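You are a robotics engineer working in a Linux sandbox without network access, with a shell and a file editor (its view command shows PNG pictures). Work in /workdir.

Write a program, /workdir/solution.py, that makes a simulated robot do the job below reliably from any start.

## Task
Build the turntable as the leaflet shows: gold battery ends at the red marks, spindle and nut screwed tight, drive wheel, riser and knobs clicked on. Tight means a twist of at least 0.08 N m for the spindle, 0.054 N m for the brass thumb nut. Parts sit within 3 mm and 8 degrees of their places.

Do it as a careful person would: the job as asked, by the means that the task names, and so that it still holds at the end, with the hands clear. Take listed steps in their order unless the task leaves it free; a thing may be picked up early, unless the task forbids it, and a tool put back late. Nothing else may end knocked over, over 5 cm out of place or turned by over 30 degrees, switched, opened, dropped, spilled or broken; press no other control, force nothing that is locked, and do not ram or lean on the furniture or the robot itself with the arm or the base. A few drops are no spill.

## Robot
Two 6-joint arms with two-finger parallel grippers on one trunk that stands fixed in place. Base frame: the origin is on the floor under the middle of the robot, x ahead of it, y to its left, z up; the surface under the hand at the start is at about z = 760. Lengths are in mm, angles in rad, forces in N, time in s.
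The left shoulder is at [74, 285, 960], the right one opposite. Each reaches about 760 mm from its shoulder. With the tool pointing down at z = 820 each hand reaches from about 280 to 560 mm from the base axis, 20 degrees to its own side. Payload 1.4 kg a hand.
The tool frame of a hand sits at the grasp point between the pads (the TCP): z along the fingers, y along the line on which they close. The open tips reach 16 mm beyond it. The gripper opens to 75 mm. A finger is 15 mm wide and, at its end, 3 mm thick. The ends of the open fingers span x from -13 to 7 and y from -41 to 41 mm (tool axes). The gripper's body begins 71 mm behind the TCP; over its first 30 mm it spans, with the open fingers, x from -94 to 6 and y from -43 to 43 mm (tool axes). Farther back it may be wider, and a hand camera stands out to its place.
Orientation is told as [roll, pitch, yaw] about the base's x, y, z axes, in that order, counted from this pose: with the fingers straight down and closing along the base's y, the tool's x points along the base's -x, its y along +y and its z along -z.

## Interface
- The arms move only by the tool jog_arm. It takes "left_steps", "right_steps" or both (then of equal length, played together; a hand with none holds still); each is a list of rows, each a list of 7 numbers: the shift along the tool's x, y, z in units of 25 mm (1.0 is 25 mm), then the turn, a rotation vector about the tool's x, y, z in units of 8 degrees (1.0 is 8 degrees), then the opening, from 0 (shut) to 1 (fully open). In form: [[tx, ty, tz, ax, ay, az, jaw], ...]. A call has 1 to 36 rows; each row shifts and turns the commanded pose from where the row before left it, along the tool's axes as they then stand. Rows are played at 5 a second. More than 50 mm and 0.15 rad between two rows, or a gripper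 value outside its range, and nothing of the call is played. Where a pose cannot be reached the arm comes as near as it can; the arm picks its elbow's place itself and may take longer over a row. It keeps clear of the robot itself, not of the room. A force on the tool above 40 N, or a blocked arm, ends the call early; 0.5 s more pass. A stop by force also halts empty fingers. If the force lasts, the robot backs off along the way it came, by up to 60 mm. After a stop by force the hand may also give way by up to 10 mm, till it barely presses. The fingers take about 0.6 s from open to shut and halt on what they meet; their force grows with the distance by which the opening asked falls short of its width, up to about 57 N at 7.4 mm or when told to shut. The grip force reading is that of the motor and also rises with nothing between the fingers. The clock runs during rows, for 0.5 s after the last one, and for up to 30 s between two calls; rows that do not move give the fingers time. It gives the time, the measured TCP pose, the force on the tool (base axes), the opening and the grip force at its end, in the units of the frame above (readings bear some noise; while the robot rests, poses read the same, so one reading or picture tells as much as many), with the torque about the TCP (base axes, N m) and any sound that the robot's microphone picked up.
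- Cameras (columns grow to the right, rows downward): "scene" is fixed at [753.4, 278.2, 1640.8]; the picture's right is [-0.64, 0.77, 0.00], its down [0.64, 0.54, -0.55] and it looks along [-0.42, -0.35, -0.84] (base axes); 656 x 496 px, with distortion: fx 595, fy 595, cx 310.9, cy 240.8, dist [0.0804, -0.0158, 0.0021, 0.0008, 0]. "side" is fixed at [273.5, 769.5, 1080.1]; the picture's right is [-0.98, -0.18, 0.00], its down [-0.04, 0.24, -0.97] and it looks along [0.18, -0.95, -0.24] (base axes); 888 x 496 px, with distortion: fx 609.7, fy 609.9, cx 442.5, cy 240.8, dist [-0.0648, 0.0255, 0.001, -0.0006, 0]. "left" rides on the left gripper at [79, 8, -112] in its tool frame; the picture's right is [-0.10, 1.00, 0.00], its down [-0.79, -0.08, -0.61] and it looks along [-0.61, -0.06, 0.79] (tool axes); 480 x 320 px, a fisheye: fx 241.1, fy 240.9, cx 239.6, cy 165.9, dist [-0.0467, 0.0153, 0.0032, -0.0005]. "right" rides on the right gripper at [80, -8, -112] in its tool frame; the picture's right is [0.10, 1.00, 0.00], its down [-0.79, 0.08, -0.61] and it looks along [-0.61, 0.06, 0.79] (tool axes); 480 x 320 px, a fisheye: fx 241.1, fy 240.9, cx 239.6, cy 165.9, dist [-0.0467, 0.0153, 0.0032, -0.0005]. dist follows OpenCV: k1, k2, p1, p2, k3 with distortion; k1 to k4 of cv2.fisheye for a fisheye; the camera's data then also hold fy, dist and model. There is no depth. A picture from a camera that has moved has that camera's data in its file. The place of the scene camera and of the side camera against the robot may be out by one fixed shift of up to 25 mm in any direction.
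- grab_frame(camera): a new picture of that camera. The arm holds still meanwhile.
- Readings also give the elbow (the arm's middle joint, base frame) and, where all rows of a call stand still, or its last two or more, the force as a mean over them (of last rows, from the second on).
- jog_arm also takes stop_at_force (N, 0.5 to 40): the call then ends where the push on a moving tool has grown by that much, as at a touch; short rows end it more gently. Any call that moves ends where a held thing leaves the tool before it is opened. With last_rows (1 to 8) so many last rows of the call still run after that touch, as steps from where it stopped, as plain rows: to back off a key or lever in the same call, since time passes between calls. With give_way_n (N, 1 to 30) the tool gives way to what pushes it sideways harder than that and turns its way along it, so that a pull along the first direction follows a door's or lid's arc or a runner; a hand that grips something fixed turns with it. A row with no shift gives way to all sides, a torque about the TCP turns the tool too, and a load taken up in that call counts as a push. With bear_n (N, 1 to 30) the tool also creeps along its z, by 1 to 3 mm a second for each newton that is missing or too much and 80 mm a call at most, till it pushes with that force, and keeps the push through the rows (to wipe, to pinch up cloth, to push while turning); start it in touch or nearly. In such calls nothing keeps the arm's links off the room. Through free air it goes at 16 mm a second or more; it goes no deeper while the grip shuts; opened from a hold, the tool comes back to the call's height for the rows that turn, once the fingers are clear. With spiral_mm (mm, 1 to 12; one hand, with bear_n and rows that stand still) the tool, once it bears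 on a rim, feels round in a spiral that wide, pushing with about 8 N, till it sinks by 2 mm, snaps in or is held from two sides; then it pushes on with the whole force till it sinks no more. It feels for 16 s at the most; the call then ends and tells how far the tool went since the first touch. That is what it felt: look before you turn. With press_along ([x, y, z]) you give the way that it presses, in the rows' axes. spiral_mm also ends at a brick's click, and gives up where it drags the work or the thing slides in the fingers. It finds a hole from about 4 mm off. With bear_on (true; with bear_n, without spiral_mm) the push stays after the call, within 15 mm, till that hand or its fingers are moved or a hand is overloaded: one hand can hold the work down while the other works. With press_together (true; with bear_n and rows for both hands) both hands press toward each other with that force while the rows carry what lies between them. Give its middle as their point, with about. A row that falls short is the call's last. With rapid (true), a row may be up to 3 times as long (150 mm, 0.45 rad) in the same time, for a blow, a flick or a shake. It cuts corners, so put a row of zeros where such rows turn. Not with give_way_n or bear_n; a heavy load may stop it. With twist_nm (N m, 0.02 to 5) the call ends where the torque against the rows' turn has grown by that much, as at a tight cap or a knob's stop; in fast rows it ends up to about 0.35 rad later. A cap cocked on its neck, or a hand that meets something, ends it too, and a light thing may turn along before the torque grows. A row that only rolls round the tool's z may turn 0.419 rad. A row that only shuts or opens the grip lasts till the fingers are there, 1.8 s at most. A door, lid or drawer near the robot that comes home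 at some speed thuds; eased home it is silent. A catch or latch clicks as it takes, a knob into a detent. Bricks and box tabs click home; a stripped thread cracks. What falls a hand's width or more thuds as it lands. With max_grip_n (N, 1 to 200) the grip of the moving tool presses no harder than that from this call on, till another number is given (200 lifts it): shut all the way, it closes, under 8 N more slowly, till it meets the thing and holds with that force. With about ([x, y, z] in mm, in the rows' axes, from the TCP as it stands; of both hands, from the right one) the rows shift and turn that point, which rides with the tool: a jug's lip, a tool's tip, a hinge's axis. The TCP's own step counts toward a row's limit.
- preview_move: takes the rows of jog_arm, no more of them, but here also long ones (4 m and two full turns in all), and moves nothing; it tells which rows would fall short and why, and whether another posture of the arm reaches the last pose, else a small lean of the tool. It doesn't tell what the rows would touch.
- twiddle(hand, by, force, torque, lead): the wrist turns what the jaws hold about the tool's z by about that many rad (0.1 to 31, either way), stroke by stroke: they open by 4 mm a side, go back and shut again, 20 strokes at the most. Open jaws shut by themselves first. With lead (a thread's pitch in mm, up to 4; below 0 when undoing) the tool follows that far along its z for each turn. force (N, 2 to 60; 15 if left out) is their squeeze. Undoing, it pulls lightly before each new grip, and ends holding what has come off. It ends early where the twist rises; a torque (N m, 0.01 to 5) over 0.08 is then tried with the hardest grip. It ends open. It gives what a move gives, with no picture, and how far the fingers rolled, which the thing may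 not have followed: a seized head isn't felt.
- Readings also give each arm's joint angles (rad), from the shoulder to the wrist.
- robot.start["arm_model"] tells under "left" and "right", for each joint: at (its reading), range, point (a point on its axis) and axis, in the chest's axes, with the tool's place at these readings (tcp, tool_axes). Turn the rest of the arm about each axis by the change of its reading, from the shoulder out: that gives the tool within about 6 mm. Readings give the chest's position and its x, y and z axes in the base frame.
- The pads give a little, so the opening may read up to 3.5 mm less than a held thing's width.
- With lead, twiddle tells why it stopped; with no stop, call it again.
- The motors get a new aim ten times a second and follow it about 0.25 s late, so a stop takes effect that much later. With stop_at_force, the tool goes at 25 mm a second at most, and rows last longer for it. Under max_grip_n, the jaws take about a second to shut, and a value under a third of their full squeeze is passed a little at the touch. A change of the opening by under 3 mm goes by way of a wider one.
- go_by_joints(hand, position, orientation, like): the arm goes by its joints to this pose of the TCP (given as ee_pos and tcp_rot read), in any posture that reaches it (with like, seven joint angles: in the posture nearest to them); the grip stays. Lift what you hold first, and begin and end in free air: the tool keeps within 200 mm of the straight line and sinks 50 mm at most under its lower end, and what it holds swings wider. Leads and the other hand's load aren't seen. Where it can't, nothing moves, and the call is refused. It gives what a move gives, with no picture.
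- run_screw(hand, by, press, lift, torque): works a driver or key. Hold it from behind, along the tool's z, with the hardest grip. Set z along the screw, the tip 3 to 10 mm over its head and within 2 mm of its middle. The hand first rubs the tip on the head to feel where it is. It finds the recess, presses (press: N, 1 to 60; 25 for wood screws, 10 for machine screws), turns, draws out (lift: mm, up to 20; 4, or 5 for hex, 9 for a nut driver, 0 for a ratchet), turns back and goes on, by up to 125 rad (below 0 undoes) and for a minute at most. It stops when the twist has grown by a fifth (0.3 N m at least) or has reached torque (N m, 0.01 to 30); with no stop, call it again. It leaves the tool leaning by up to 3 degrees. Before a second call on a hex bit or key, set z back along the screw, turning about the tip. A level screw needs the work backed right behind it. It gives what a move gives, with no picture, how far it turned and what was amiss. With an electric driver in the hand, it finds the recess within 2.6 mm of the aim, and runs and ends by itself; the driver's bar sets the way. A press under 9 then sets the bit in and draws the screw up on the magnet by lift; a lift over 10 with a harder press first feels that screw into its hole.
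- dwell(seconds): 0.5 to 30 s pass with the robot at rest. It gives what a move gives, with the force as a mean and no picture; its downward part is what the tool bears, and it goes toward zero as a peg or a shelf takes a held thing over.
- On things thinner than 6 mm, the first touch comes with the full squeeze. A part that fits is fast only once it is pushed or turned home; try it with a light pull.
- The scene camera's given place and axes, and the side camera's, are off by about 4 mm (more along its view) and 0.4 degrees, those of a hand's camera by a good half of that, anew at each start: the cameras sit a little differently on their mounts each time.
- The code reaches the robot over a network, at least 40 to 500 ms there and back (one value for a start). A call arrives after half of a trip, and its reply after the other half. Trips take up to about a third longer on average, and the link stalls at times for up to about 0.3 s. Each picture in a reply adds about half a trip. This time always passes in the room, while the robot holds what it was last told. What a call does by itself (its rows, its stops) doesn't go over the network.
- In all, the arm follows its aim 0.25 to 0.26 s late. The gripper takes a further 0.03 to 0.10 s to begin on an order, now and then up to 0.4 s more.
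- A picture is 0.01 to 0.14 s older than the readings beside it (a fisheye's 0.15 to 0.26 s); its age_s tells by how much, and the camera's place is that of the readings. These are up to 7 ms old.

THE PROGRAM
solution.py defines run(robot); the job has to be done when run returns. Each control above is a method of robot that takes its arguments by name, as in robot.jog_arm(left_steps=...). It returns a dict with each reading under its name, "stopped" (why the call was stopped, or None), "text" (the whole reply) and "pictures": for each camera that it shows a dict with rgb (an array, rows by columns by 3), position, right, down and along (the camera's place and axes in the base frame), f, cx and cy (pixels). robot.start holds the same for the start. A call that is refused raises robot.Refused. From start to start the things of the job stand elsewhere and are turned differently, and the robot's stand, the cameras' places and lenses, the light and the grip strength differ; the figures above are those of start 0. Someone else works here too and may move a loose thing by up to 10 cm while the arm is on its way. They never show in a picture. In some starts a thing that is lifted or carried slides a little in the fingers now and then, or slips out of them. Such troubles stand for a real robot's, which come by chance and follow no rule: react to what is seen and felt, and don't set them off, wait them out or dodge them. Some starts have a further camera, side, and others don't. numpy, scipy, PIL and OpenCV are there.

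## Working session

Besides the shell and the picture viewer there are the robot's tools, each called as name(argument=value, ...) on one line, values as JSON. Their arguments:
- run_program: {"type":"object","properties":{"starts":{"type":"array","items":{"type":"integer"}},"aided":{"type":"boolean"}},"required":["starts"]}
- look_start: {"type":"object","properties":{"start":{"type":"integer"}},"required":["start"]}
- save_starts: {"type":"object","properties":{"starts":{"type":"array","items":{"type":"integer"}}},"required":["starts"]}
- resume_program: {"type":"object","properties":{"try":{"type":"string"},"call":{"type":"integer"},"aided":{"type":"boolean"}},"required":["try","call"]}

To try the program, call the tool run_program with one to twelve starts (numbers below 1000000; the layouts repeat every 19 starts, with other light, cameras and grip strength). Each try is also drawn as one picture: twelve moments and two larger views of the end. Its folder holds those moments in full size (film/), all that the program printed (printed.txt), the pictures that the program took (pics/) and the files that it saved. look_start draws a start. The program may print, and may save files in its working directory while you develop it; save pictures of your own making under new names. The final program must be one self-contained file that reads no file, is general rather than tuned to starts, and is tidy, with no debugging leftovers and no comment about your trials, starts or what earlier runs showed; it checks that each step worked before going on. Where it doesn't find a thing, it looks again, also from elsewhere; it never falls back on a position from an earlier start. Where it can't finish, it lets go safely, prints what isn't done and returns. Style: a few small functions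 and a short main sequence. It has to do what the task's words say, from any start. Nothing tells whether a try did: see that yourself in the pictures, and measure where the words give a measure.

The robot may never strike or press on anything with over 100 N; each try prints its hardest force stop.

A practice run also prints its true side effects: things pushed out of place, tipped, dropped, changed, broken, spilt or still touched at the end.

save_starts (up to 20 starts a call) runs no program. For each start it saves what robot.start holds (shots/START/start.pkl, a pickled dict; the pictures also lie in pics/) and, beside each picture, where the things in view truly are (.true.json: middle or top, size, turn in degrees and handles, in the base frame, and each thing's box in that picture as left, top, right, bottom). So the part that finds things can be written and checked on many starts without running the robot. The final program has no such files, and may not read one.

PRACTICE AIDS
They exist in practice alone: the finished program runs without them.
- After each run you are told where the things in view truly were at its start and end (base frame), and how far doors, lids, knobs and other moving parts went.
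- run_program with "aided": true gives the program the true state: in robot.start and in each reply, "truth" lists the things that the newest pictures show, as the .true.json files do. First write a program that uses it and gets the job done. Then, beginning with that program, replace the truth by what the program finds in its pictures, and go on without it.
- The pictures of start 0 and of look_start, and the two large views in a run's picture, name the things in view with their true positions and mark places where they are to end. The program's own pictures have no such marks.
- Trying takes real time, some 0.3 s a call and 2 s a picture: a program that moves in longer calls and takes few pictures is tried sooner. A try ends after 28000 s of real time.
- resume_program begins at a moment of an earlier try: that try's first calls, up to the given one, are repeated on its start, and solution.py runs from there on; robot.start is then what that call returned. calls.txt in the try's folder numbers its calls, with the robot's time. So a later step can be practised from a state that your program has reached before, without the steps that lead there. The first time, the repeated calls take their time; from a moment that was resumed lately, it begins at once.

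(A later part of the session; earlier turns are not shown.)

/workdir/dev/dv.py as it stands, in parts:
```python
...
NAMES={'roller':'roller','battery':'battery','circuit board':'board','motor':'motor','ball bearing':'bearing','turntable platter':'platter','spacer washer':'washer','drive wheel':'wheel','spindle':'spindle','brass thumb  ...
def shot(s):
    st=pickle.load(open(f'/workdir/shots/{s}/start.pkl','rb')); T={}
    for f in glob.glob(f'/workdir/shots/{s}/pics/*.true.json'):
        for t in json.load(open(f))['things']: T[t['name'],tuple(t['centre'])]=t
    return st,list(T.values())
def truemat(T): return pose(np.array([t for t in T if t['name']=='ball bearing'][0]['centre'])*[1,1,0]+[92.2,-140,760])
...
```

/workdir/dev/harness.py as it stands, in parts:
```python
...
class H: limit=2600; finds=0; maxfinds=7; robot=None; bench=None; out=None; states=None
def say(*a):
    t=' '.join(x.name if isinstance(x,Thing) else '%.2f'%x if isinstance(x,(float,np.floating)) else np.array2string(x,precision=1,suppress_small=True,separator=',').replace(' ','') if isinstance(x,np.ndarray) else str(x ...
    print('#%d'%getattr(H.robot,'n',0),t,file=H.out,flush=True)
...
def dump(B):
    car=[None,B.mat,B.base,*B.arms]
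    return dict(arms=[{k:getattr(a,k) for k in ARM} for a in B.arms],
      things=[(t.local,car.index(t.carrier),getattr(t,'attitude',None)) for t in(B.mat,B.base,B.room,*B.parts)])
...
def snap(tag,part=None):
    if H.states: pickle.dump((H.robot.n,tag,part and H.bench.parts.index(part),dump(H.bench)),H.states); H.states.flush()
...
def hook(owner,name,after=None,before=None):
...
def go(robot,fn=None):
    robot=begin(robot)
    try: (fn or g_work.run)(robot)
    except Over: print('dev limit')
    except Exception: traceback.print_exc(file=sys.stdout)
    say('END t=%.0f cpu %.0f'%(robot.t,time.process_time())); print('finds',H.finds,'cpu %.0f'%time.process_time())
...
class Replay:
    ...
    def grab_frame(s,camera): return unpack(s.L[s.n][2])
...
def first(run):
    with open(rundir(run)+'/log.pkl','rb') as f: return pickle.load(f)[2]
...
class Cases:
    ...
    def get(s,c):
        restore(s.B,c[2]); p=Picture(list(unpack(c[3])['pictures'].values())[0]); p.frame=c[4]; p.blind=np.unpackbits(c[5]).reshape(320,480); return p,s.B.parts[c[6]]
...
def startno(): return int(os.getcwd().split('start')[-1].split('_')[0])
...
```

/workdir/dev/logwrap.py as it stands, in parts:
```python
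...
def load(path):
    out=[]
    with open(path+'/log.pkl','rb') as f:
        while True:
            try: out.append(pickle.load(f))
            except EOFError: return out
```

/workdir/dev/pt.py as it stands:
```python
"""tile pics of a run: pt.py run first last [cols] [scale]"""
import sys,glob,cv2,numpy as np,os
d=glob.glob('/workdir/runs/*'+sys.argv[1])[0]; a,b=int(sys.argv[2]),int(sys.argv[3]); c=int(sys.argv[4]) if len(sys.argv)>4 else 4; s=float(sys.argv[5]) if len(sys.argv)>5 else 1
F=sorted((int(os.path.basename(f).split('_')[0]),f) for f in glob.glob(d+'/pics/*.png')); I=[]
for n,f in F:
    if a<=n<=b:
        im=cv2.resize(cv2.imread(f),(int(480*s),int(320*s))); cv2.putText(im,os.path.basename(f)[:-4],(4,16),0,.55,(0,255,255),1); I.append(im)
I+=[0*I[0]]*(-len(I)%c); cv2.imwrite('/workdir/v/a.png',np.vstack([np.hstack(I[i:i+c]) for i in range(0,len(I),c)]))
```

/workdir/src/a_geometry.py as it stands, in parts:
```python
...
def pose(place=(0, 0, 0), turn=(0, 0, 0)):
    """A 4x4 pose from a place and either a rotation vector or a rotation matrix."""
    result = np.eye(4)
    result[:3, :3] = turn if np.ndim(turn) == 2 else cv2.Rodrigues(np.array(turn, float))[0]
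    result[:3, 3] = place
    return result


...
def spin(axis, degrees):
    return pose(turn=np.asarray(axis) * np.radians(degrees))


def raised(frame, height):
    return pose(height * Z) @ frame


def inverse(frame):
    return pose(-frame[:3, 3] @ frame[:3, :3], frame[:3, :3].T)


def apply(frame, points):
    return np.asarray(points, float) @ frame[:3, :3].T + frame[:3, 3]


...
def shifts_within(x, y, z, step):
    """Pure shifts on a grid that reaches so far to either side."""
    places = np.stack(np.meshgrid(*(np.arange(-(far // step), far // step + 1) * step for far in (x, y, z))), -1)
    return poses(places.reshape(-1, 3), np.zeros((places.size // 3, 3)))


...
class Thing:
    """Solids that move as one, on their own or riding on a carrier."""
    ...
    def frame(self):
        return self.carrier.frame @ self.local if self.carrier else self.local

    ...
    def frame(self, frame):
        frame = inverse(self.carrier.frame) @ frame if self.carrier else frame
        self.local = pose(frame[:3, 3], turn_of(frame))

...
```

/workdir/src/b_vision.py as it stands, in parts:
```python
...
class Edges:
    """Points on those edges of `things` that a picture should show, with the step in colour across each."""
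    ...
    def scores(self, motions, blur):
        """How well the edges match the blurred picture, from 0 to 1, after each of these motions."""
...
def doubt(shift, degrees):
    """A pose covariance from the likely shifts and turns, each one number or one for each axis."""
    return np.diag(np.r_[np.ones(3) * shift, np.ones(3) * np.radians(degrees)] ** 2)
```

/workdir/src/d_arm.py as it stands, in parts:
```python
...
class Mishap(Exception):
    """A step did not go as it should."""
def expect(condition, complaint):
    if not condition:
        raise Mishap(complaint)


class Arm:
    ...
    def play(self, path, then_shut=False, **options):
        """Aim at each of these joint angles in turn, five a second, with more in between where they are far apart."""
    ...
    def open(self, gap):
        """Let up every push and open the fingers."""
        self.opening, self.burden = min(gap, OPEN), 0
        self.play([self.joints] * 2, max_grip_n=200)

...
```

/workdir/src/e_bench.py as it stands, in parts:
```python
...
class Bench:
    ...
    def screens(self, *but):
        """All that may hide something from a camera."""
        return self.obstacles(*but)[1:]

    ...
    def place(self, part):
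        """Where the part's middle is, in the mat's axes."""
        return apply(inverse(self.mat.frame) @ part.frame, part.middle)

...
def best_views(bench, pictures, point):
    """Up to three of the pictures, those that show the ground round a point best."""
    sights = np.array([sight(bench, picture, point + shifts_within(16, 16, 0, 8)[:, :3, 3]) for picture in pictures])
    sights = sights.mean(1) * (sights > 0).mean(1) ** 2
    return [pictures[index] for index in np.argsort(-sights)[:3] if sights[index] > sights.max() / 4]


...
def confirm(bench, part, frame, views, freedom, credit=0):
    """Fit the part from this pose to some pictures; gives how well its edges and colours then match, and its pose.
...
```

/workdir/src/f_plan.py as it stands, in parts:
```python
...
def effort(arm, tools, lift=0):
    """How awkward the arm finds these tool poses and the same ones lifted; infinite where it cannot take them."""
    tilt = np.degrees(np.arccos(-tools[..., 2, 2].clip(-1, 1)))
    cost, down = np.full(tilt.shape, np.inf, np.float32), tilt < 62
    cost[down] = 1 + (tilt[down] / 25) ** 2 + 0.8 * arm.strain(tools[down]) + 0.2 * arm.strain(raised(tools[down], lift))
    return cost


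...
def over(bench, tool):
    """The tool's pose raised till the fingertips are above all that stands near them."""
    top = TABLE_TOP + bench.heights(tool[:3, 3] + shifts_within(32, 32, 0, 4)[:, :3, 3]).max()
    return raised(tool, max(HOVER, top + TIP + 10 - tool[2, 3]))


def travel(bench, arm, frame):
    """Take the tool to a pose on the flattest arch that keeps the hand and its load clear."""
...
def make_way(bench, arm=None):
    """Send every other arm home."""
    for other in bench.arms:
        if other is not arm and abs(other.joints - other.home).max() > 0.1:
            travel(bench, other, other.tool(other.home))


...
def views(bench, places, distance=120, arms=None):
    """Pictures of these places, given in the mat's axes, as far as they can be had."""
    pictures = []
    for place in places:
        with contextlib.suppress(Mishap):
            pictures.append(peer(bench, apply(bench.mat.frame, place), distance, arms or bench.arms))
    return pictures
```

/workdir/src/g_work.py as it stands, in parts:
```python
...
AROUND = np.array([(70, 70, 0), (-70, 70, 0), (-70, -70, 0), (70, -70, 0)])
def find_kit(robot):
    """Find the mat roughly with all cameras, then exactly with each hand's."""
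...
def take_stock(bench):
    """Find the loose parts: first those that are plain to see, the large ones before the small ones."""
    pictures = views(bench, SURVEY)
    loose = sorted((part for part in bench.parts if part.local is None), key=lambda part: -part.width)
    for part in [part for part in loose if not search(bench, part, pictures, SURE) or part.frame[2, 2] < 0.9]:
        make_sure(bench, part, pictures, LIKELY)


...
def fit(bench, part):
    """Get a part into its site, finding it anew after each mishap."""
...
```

View /workdir/v/a.png

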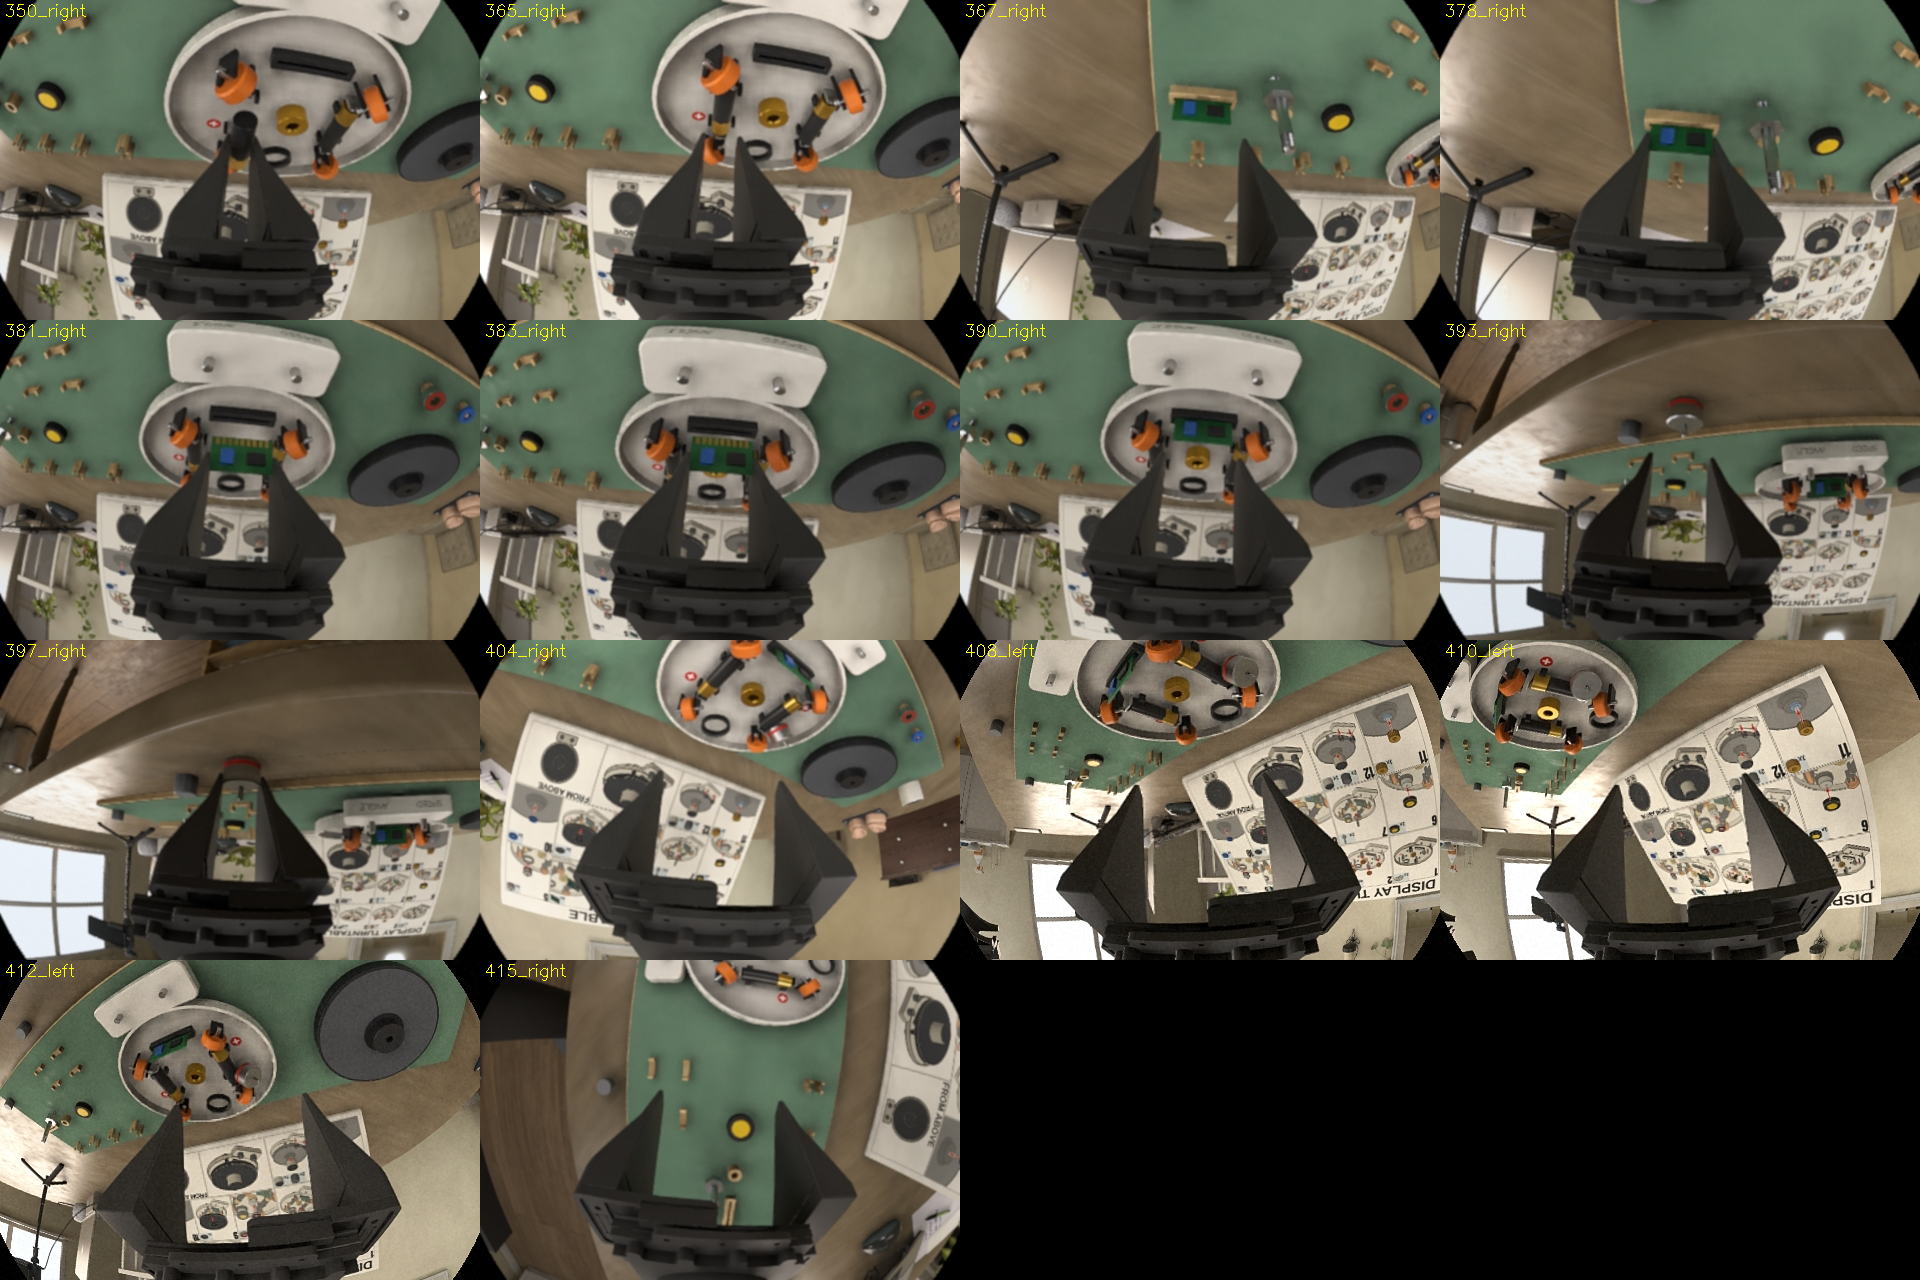

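```bash
cd /workdir; cd dev; (python t86.py 025_start1027 025_start2004 025_start42 025_start40 025_start41 & python t86.py 025_start1035 025_start2013 025_start44; wait); ls -la /tmp/sc_*; cat dv.py | head -70; cat sp.py; cat ../runs/026_start100/pics/404_right.json; ls ../runs/026_start100/pics | head -20
```

```text
025_start1035 28
025_start1027 32
025_start2004 23
025_start42 10
025_start40 10
025_start41 8
025_start2013 41
025_start44 8
-rw-r--r-- 1 agent agent  4061939 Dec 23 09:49 /tmp/sc_021_start33.pkl
-rw-r--r-- 1 agent agent  2812019 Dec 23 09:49 /tmp/sc_021_start36.pkl
-rw-r--r-- 1 agent agent  2747252 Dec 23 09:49 /tmp/sc_022_start21.pkl
-rw-r--r-- 1 agent agent  5106729 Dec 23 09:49 /tmp/sc_022_start32.pkl
-rw-r--r-- 1 agent agent  3829055 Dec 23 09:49 /tmp/sc_022_start43.pkl
-rw-r--r-- 1 agent agent 34206550 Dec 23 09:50 /tmp/sc_022_start73.pkl
-rw-r--r-- 1 agent agent 10298115 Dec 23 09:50 /tmp/sc_023_start51.pkl
-rw-r--r-- 1 agent agent  5547959 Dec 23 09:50 /tmp/sc_023_start52.pkl
-rw-r--r-- 1 agent agent  4454672 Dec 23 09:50 /tmp/sc_023_start55.pkl
-rw-r--r-- 1 agent agent 18602277 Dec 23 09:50 /tmp/sc_023_start64.pkl
-rw-r--r-- 1 agent agent 41487814 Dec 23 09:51 /tmp/sc_024_start1007.pkl
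-rw-r--r-- 1 agent agent 40112715 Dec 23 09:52 /tmp/sc_024_start1013.pkl
-rw-r--r-- 1 agent agent 57823785 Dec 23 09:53 /tmp/sc_024_start1019.pkl
-rw-r--r-- 1 agent agent  4224839 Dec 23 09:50 /tmp/sc_024_start50.pkl
-rw-r--r-- 1 agent agent  4096361 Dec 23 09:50 /tmp/sc_024_start62.pkl
-rw-r--r-- 1 agent agent  4454301 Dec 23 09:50 /tmp/sc_024_start70.pkl
-rw-r--r-- 1 agent agent  3822587 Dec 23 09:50 /tmp/sc_024_start92.pkl
-rw-r--r-- 1 agent agent 15977339 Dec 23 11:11 /tmp/sc_025_start1027.pkl
-rw-r--r-- 1 agent agent 12654470 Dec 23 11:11 /tmp/sc_025_start1035.pkl
-rw-r--r-- 1 agent agent 13631201 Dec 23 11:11 /tmp/sc_025_start2004.pkl
-rw-r--r-- 1 agent agent 33010770 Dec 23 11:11 /tmp/sc_025_start2013.pkl
-rw-r--r-- 1 agent agent  3471924 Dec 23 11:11 /tmp/sc_025_start40.pkl
-rw-r--r-- 1 agent agent  2799812 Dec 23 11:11 /tmp/sc_025_start41.pkl
-rw-r--r-- 1 agent agent  3619349 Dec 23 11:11 /tmp/sc_025_start42.pkl
-rw-r--r-- 1 agent agent  2808344 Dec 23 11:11 /tmp/sc_025_start44.pkl
"""dev helpers"""
import sys; sys.path[:0]=['/workdir/src','/workdir/dev']
import pickle,json,glob,time
from c_kit import *
from model0 import overlay,sheet
from logwrap import load
np.set_printoptions(precision=2,suppress=True,linewidth=190)
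NAMES={'roller':'roller','battery':'battery','circuit board':'board','motor':'motor','ball bearing':'bearing','turntable platter':'platter','spacer washer':'washer','drive wheel':'wheel','spindle':'spindle','brass thumb nut':'nut','display riser':'riser','control knob':'knob'}
def shot(s):
    st=pickle.load(open(f'/workdir/shots/{s}/start.pkl','rb')); T={}
    for f in glob.glob(f'/workdir/shots/{s}/pics/*.true.json'):
        for t in json.load(open(f))['things']: T[t['name'],tuple(t['centre'])]=t
    return st,list(T.values())
def truemat(T): return pose(np.array([t for t in T if t['name']=='ball bearing'][0]['centre'])*[1,1,0]+[92.2,-140,760])
def from_truth(B,T,M=None):
    """place loose parts from truth (dev)"""
    M=truemat(T) if M is None else M
    for t in T:
        n=NAMES[t['name']]; p=[p for p in B.parts if p.name==n][0]
        if p.stand is not None: continue
        c=np.array(t['centre'])-M[:3,3]
        p.frame=B.grounds(p,c[None])[0]@(np.eye(4) if t['tilt']<30 else spin(Z,t['yaw'])@[a for a in p.attitudes(360) if abs(a[2,2])<.3][0])
def ang(F):
    """tilt from down, yaw of -x axis"""
    return round(np.degrees(np.arccos(-F[2,2].clip(-1,1)))*(1 if F[2,0]<=0 else -1)), round(np.degrees(np.arctan2(-F[0,1],F[1,1])))
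"""sp.py run:n ... : the last two pictures before the search at call n, with the pose found"""
from harness import *
ims=[]; half=40; RR={}
for a in sys.argv[1:]:
    run,n=a.split(':'); n=int(n); R=RR.setdefault(run,None) or Replay(run); RR={run:R}; H.robot=R; B=R.B; H.out=open(os.devnull,'w')
    st=[x for x in R.S if x[0]==n and x[1]=='search'][0]; part=B.parts[st[2]]
    ns=[x[0]+1 for x in R.S if x[1].startswith('look') and x[0]<n][-2:]; P=[R.at(m)[1] for m in ns]; H.out=sys.stdout
    search(B,part,P,0.1)
    for m,p in zip(ns,P):
        c=apply(part.frame,part.middle); u=np.clip(p.pixels(c).round().astype(int),half,(480-half,320-half))
        ims.append(tag(overlay(p,[part] if m==ns[0] else [B.mat],3,(u[0]-half,u[1]-half,u[0]+half,u[1]+half),B.things()),run[-4:]+':%d'%m))
sheet(ims,6)
{"position": [461.7, -89.3, 955.1], "right": [-0.5525, 0.8328, -0.0356], "down": [0.2456, 0.2035, 0.9478], "along": [0.7966, 0.5149, -0.317], "f": 241.1, "cx": 239.6, "cy": 165.9, "fy": 240.9, "dist": [-0.0467, 0.0153, 0.0032, -0.0005], "model": "fisheye", "age_s": 0.203}000_left.json
000_left.png
000_right.json
000_right.png
000_scene.json
000_scene.png
000_side.json
000_side.png
003_scene.json
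003_scene.png
004_right.json
004_right.png
005_left.json
005_left.png
006_side.json
006_side.png
009_right.json
009_right.png
013_left.json
013_left.png
```

```bash
cd /workdir; python - <<'EOF'
import json,glob
for s in (7,5,16):
    seen=set()
    for f in glob.glob(f'shots/{s}/pics/*.true.json'):
        for t in json.load(open(f))['things']:
            if t['tilt']>5 and t['name'] not in seen or t['name'] in('roller','circuit board') and t['name'] not in seen: seen.add(t['name']); print(s,t)
EOF
cat dev/logwrap.py; sed -n '/def overlay/,$p' dev/model0.py
```

```text
7 {'name': 'roller', 'centre': [482.0, 8.0, 783.0], 'size': [22.0, 22.0, 26.0], 'yaw': -90.0, 'tilt': 90, 'foot_top_z': [769.0, 796.0], 'box': [495, 201, 506, 213]}
7 {'name': 'battery', 'centre': [328.0, 9.0, 779.0], 'size': [14.0, 14.0, 50.0], 'yaw': -90.0, 'tilt': 90, 'foot_top_z': [771.0, 787.0], 'box': [498, 267, 505, 293]}
7 {'name': 'circuit board', 'centre': [406.0, -162.0, 784.0], 'size': [40.0, 5.0, 26.0], 'yaw': -90.0, 'tilt': 0, 'foot_top_z': [771.0, 797.0], 'box': [585, 239, 591, 243]}
7 {'name': 'spindle', 'centre': [434.0, -57.0, 777.0], 'size': [19.0, 22.0, 60.0], 'yaw': 142.0, 'tilt': 99, 'foot_top_z': [759.0, 796.0], 'box': [519, 222, 545, 239]}
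5 {'name': 'roller', 'centre': [632.0, -142.0, 783.0], 'size': [22.0, 22.0, 26.0], 'yaw': -90.0, 'tilt': 90, 'foot_top_z': [769.0, 796.0], 'box': [513, 245, 526, 259]}
5 {'name': 'battery', 'centre': [478.0, -141.0, 779.0], 'size': [14.0, 14.0, 50.0], 'yaw': -90.0, 'tilt': 90, 'foot_top_z': [771.0, 787.0], 'box': [440, 304, 467, 332]}
5 {'name': 'circuit board', 'centre': [556.0, -312.0, 784.0], 'size': [40.0, 5.0, 26.0], 'yaw': -90.0, 'tilt': 0, 'foot_top_z': [771.0, 797.0], 'box': [557, 346, 580, 367]}
5 {'name': 'display riser', 'centre': [514.0, 368.0, 783.0], 'size': [49.0, 49.0, 35.0], 'yaw': -148.0, 'tilt': 13, 'foot_top_z': [758.0, 808.0], 'box': [247, 92, 281, 126]}
16 {'name': 'roller', 'centre': [532.0, -42.0, 783.0], 'size': [22.0, 22.0, 26.0], 'yaw': -90.0, 'tilt': 90, 'foot_top_z': [769.0, 796.0], 'box': [353, 251, 364, 262]}
16 {'name': 'battery', 'centre': [378.0, -41.0, 779.0], 'size': [14.0, 14.0, 50.0], 'yaw': -90.0, 'tilt': 90, 'foot_top_z': [771.0, 787.0], 'box': [406, 209, 428, 226]}
16 {'name': 'circuit board', 'centre': [456.0, -212.0, 784.0], 'size': [40.0, 5.0, 26.0], 'yaw': -90.0, 'tilt': 0, 'foot_top_z': [771.0, 797.0], 'box': [336, 172, 348, 189]}
16 {'name': 'display riser', 'centre': [363.0, 467.0, 783.0], 'size': [49.0, 49.0, 35.0], 'yaw': 62.0, 'tilt': 14, 'foot_top_z': [758.0, 808.0], 'box': [565, 386, 595, 413]}
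import pickle, time, numpy as np
STD=set({'stopped','text','t','truth','pictures','chest position','chest axes','taken'}|{h+k for h in('left','right') for k in('_ee_pos','_tcp_rot','_wrist_force','_wrist_torque','_finger_gap','_finger_force','_joint angles','_elbow','_mean force'," joints allow a turn about the tool's z of")})|{'stops so far'}
class Log:
    def __init__(s,robot,verbose=True):
        s._r=robot; s.start=robot.start; s.Refused=robot.Refused; s.n=0; s.verbose=verbose
        s.f=open('log.pkl','wb'); pickle.dump(('start',{},robot.start),s.f); s.f.flush()
    def __getattr__(s,name):
        fn=getattr(s._r,name)
        def call(**k):
            s.n+=1
            r=fn(**k)
            pickle.dump((name,k,r),s.f); s.f.flush()
            ex={a:b for a,b in r.items() if a not in STD}
            if s.verbose and (ex or r['stopped']): print('   #%d %s'%(s.n,name),r['stopped'],ex)
            return r
        return call
def load(path):
    out=[]
    with open(path+'/log.pkl','rb') as f:
        while True:
            try: out.append(pickle.load(f))
            except EOFError: return out
def overlay(pic,things,sc=3,crop=None,others=()):
    e=Edges(pic,things,others,spacing=1); _,uv,n=e.lay()
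    im=cv2.resize(pic.rgb,None,fx=sc,fy=sc,interpolation=cv2.INTER_CUBIC).clip(0,255).astype(np.uint8)
    if len(uv):
      off,st=e.measure(uv,n,2)
      for p,o,s in zip((uv+.5)*sc-.5,off,st):
        x,y=int(round(p[0])),int(round(p[1])); im[y:y+1+(sc>3),x:x+1+(sc>3)]=(0,255,255) if abs(o)<.8 and s>3 else (255,0,255)
    if crop is not None: im=im[crop[1]*sc:crop[3]*sc,crop[0]*sc:crop[2]*sc]
    return im
def sheet(ims,cols,path='/workdir/v/a.png'):
    h=max(i.shape[0] for i in ims);w=max(i.shape[1] for i in ims)
    W=np.zeros((h*((len(ims)+cols-1)//cols),w*cols,3),np.uint8)
    for j,i in enumerate(ims): W[h*(j//cols):h*(j//cols)+i.shape[0],w*(j%cols):w*(j%cols)+i.shape[1]]=i
    cv2.imwrite(path,W[...,::-1])
```

```bash
cd /workdir; cat >> dev/harness.py <<'EOF'
def true_part(B,part,T):
    """(middle in bench axes, tilt, yaw) of a part from the aid"""
    M=B.mat.frame@inverse(truemat(shot(startno()%19)[1])); others=[apply(p.frame,p.middle) for p in B.parts if p is not part and p.name==part.name and p.local is not None]
    C=[(apply(M,t['centre']),t['tilt'],t['yaw']) for t in T if NAMES.get(t['name'])==part.name]
    C=[c for c in C if all(np.linalg.norm(c[0]-o)>6 for o in others)]
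    return C[0] if C else None
def fit_truth(B,part,t,P):
    c,tilt,_=t; V=best_views(B,P,c); F=[pose(c)@spin(Z,a)@spin(Y,tilt)@spin(Z,b)@pose(-part.middle) for a in range(0,360,10) for b in (range(0,360,15) if part.name=='board' else [0])]
    S=[sum(Edges(v,[Thing('',part.solids,f)],B.screens(part)).scores(shifts_within(1,1,0,1),1).max() for v in V[:2]) for f in F]
    return max((confirm(B,part,F[i],V,doubt(.5,2)) for i in np.argsort(S)[-4:]),key=lambda x:x[0])
def base_drops(robot,drops,parts=range(11),helped=True):
    """parts are let fall over the base; with helped they are found by the aid"""
    rng=np.random.default_rng(startno()); drops=list(drops); ins=g_work.insert; tf=open('truth.pkl','wb')
    def things(): T=robot.truth; return T['things'] if isinstance(T,dict) else T
    def insert(B,a,p,seat):
        if B.parts.index(p) not in drops: return ins(B,a,p,seat)
        drops.remove(B.parts.index(p))
        for _ in range(50):
            r,an=85*rng.random()**.5,rng.random()*6.283; s=seat.copy(); s[:2,3]=r*np.cos(an),r*np.sin(an); T=over(B,raised(B.base.frame@s@inverse(p.local),rng.uniform(10,35)+20*(p.name=='spindle')))
            if effort(a,T)<15: break
        travel(B,a,T); a.open(a.gap+8); a.play([a.joints]*4); say('DROP',p,s[:2,3]); H.finds=0; raise Mishap('dev drop')
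    def find(B,p):
        H.finds+=1; last=B.place(p)*(1,1,0)+20*Z; n0=robot.n; P=[]; t=None
        for pl in [last,last,*(last+AROUND[::2])]:
            P+=views(B,[pl]); t=true_part(B,p,things()) or t
        if t is None: robot.grab_frame(camera='scene'); t=true_part(B,p,things())
        expect(t,'not in truth'); P+=views(B,[apply(inverse(B.mat.frame),t[0])]*2,75); t=true_part(B,p,things()) or t
        snap('case',p); m,F=fit_truth(B,p,t,P); p.carrier,p.frame=None,F
        pickle.dump((n0,robot.n,B.parts.index(p),t,F),tf); tf.flush(); say('CASE',p,apply(inverse(B.base.frame),t[0]),'tilt',t[1],m)
    def told(x,r,B,p): t=true_part(B,p,things()); t and say('TRUTH',p,apply(p.frame,p.middle)-t[0],'tilt',t[1]); pickle.dump((x,robot.n,B.parts.index(p),t,p.frame),tf); tf.flush()
    g_work.insert=insert
    if helped: g_work.find=find
    else: hook(g_work,'find',told,lambda *a:robot.n)
    B=find_kit(robot); take_stock(B); H.maxfinds=4
    for i in parts:
        H.finds=0
        try: fit(B,B.parts[i])
        except (Mishap,Over) as m:
            say('GAVE UP',B.parts[i],m); print('gave up',i); H.finds=0; p=B.parts[i]; p.carrier=None
            if i in(9,11) or robot.t>H.limit: break
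    make_way(B)
EOF
cat > solution.py <<'EOF'
import sys; sys.path.insert(0,'/workdir/dev')
from harness import *
def run(robot):
    n=startno()
    if n<1000: go(robot)
    else: H.limit=2800; go(robot,lambda r:base_drops(r,[3,4,5,7,7,7,8,8,9,9,10,10]+[6]*(n%2==0),helped=n<4000))
EOF
cp solution.py dev/sol_base.py; python - <<'EOF'
import sys; sys.path.insert(0,'/workdir/dev')
from harness import *
L=first('012_start0'); print(type(L.get('truth')), str(L.get('truth'))[:300]); print([(n,n%19) for n in range(3001,3021)])
EOF
```

```text
<class 'list'> [{'name': 'roller', 'centre': [532.0, -142.0, 783.0], 'size': [22.0, 22.0, 26.0], 'yaw': -90.0, 'tilt': 90, 'foot_top_z': [769.0, 796.0]}, {'name': 'roller', 'centre': [532.0, -198.0, 783.0], 'size': [22.0, 22.0, 26.0], 'yaw': -90.0, 'tilt': 90, 'foot_top_z': [769.0, 796.0]}, {'name': 'roller', 'cen
[(3001, 18), (3002, 0), (3003, 1), (3004, 2), (3005, 3), (3006, 4), (3007, 5), (3008, 6), (3009, 7), (3010, 8), (3011, 9), (3012, 10), (3013, 11), (3014, 12), (3015, 13), (3016, 14), (3017, 15), (3018, 16), (3019, 17), (3020, 18)]
```

run_program(starts=[3002,3003,3013,3015], aided=true)

```text
start 3002: the program ran to its end; ended at 2314 s after 932 calls; force stops 0; side effects: none; picture: runs/027_start3002/film.png
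truly, at the start (base frame, mm): roller middle [532.0, -142.0, 783.0], turned -90.0 degrees; roller middle [532.0, -198.0, 783.0], turned -90.0 degrees; roller middle [532.0, -254.0, 783.0], turned -90.0 degrees; roller middle [532.0, -310.0, 783.0], turned -90.0 degrees; battery middle [378.0, -141.0, 779.0], turned -90.0 degrees; battery middle [378.0, -193.0, 779.0], turned -90.0 degrees; circuit board middle [456.0, -312.0, 784.0], turned -90.0 degrees; motor middle [492.0, -431.0, 772.0], turned -37.0 degrees; ball bearing middle [358.0, 140.0, 780.0], turned -90.0 degrees; turntable platter middle [480.0, 210.0, 782.0], turned -90.0 degrees; spacer washer middle [358.0, 195.0, 779.0], turned -90.0 degrees; drive wheel middle [458.0, -197.0, 774.0], turned -90.0 degrees; spindle middle [411.0, -262.0, 799.0], turned -171.0 degrees; brass thumb nut middle [317.0, 164.0, 766.0], turned -115.0 degrees; display riser middle [334.0, 288.0, 786.0], turned 95.0 degrees; control knob middle [378.0, -250.0, 776.0], turned -90.0 degrees
truly, at the end (base frame, mm): roller middle [507.0, 41.0, 797.0], turned 135.0 degrees; roller middle [425.0, 41.0, 797.0], turned -135.0 degrees; roller middle [507.0, -41.0, 797.0], turned -133.0 degrees; roller middle [425.0, -41.0, 797.0], turned -45.0 degrees; battery middle [467.0, 36.0, 786.0], turned -90.0 degrees; battery middle [466.0, -36.0, 786.0], turned -90.0 degrees; circuit board middle [400.0, 26.0, 787.0], turned -109.0 degrees; motor middle [526.0, 0.0, 791.0], turned 137.0 degrees; ball bearing middle [498.0, -21.0, 789.0], turned 37.0 degrees; turntable platter middle [480.0, 210.0, 782.0], turned -90.0 degrees; spacer washer middle [358.0, 195.0, 779.0], turned -90.0 degrees; drive wheel middle [531.0, 27.0, 793.0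], turned 76.0 degrees; spindle middle [466.0, 0.0, 810.0], turned 2.0 degrees; brass thumb nut middle [317.0, 164.0, 766.0], turned -115.0 degrees; display riser middle [334.0, 288.0, 786.0], turned 95.0 degrees; control knob middle [378.0, -250.0, 776.0], turned -90.0 degrees
gave up 6
gave up 8
gave up 10
finds 0 cpu 354

start 3003: the program ran to its end; ended at 1753 s after 919 calls; force stops 0; side effects: none; picture: runs/027_start3003/film.png
truly, at the start (base frame, mm): roller middle [482.0, -92.0, 783.0], turned -90.0 degrees; roller middle [482.0, -148.0, 783.0], turned -90.0 degrees; roller middle [482.0, -204.0, 783.0], turned -90.0 degrees; roller middle [482.0, -260.0, 783.0], turned -90.0 degrees; battery middle [328.0, -91.0, 779.0], turned -90.0 degrees; battery middle [328.0, -143.0, 779.0], turned -90.0 degrees; circuit board middle [406.0, -262.0, 784.0], turned -90.0 degrees; motor middle [229.0, -94.0, 772.0], turned 18.0 degrees; ball bearing middle [308.0, 190.0, 780.0], turned -90.0 degrees; turntable platter middle [430.0, 260.0, 782.0], turned -90.0 degrees; spacer washer middle [308.0, 245.0, 779.0], turned -90.0 degrees; drive wheel middle [389.0, -145.0, 774.0], turned -56.0 degrees; spindle middle [375.0, -240.0, 799.0], turned -87.0 degrees; brass thumb nut middle [228.0, 144.0, 766.0], turned -74.0 degrees; display riser middle [236.0, 315.0, 777.0], turned 77.0 degrees; control knob middle [270.0, -225.0, 767.0], turned 142.0 degrees
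truly, at the end (base frame, mm): roller middle [458.0, 91.0, 797.0], turned -45.0 degrees; roller middle [376.0, 91.0, 797.0], turned 45.0 degrees; roller middle [458.0, 9.0, 797.0], turned -135.0 degrees; roller middle [376.0, 9.0, 797.0], turned -45.0 degrees; battery middle [416.0, 86.0, 786.0], turned 90.0 degrees; battery middle [416.0, 14.0, 786.0], turned -90.0 degrees; circuit board middle [364.0, 50.0, 793.0], turned -90.0 degrees; motor middle [476.0, 50.0, 791.0], turned -30.0 degrees; ball bearing middle [352.0, 25.0, 789.0], turned 48.0 degrees; turntable platter middle [430.0, 260.0, 782.0], turned -90.0 degrees; spacer washer middle [308.0, 245.0, 779.0], turned -90.0 degrees; drive wheel middle [476.0, 50.0, 801.0], turned -179.0 degrees; spindle middle [417.0, 50.0, 810.0], turned -120.0 degrees; brass thumb nut middle [228.0, 144.0, 766.0], turned -74.0 degrees; display riser middle [236.0, 315.0, 777.0], turned 77.0 degrees; control knob middle [270.0, -225.0, 767.0], turned 142.0 degrees
gave up 10
finds 0 cpu 335

start 3013: the program ran to its end; ended at 1148 s after 551 calls; force stops 0; side effects: none; picture: runs/027_start3013/film.png
truly, at the start (base frame, mm): roller middle [532.0, -42.0, 783.0], turned -90.0 degrees; roller middle [532.0, -98.0, 783.0], turned -90.0 degrees; roller middle [532.0, -154.0, 783.0], turned -90.0 degrees; roller middle [532.0, -210.0, 783.0], turned -90.0 degrees; battery middle [378.0, -41.0, 779.0], turned -90.0 degrees; battery middle [378.0, -93.0, 779.0], turned -90.0 degrees; circuit board middle [456.0, -212.0, 784.0], turned -90.0 degrees; motor middle [278.0, -107.0, 772.0], turned -35.0 degrees; ball bearing middle [358.0, 240.0, 780.0], turned -90.0 degrees; turntable platter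 middle [480.0, 310.0, 782.0], turned -90.0 degrees; spacer washer middle [358.0, 295.0, 779.0], turned -90.0 degrees; drive wheel middle [458.0, -97.0, 774.0], turned -90.0 degrees; spindle middle [489.0, -172.0, 799.0], turned -90.0 degrees; brass thumb nut middle [288.0, 300.0, 766.0], turned -139.0 degrees; display riser middle [424.0, 436.0, 786.0], turned 81.0 degrees; control knob middle [401.0, -147.0, 776.0], turned 122.0 degrees
truly, at the end (base frame, mm): roller middle [508.0, 141.0, 797.0], turned -45.0 degrees; roller middle [426.0, 140.0, 797.0], turned 44.0 degrees; roller middle [508.0, 59.0, 797.0], turned -135.0 degrees; roller middle [426.0, 58.0, 797.0], turned -45.0 degrees; battery middle [467.0, 135.0, 786.0], turned -90.0 degrees; battery middle [467.0, 64.0, 786.0], turned 90.0 degrees; circuit board middle [415.0, 99.0, 793.0], turned -90.0 degrees; motor middle [434.0, 109.0, 789.0], turned -116.0 degrees; ball bearing middle [358.0, 240.0, 780.0], turned -90.0 degrees; turntable platter middle [480.0, 310.0, 782.0], turned -90.0 degrees; spacer washer middle [358.0, 295.0, 779.0], turned -90.0 degrees; drive wheel middle [449.0, 35.0, 784.0], turned 151.0 degrees; spindle middle [592.0, 18.0, 768.0], turned 94.0 degrees; brass thumb nut middle [288.0, 300.0, 766.0], turned -139.0 degrees; display riser middle [424.0, 436.0, 786.0], turned 81.0 degrees; control knob middle [401.0, -147.0, 776.0], turned 122.0 degrees
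gave up 7
gave up 8
gave up 9
finds 0 cpu 319

start 3015: the program ran to its end; ended at 1733 s after 948 calls; force stops 0; side effects: none; picture: runs/027_start3015/film.png
truly, at the start (base frame, mm): roller middle [432.0, 8.0, 783.0], turned -90.0 degrees; roller middle [432.0, -48.0, 783.0], turned -90.0 degrees; roller middle [432.0, -104.0, 783.0], turned -90.0 degrees; roller middle [432.0, -160.0, 783.0], turned -90.0 degrees; battery middle [278.0, 9.0, 779.0], turned -90.0 degrees; battery middle [278.0, -43.0, 779.0], turned -90.0 degrees; circuit board middle [356.0, -162.0, 784.0], turned -90.0 degrees; motor middle [218.0, 178.0, 772.0], turned 84.0 degrees; ball bearing middle [258.0, 290.0, 780.0], turned -90.0 degrees; turntable platter middle [392.0, 438.0, 782.0], turned 172.0 degrees; spacer washer middle [258.0, 345.0, 779.0], turned -90.0 degrees; drive wheel middle [358.0, -47.0, 774.0], turned -90.0 degrees; spindle middle [388.0, -89.0, 799.0], turned -146.0 degrees; brass thumb nut middle [210.0, 428.0, 766.0], turned 133.0 degrees; display riser middle [231.0, 560.0, 777.0], turned -62.0 degrees; control knob middle [216.0, -68.0, 767.0], turned 125.0 degrees
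truly, at the end (base frame, mm): roller middle [388.0, 187.0, 797.0], turned -48.0 degrees; roller middle [306.0, 191.0, 797.0], turned -138.0 degrees; roller middle [383.0, 105.0, 797.0], turned -138.0 degrees; roller middle [302.0, 110.0, 797.0], turned 132.0 degrees; battery middle [347.0, 184.0, 786.0], turned 87.0 degrees; battery middle [343.0, 113.0, 786.0], turned 87.0 degrees; circuit board middle [293.0, 151.0, 793.0], turned -93.0 degrees; motor middle [405.0, 145.0, 791.0], turned 5.0 degrees; ball bearing middle [374.0, 210.0, 789.0], turned 27.0 degrees; turntable platter middle [392.0, 438.0, 782.0], turned 172.0 degrees; spacer washer middle [258.0, 345.0, 779.0], turned -90.0 degrees; drive wheel middle [405.0, 145.0, 801.0], turned -24.0 degrees; spindle middle [345.0, 148.0, 810.0], turned 124.0 degrees; brass thumb nut middle [210.0, 428.0, 766.0], turned 133.0 degrees; display riser middle [231.0, 560.0, 777.0], turned -62.0 degrees; control knob middle [216.0, -68.0, 767.0], turned 125.0 degrees
gave up 10
finds 0 cpu 559
```

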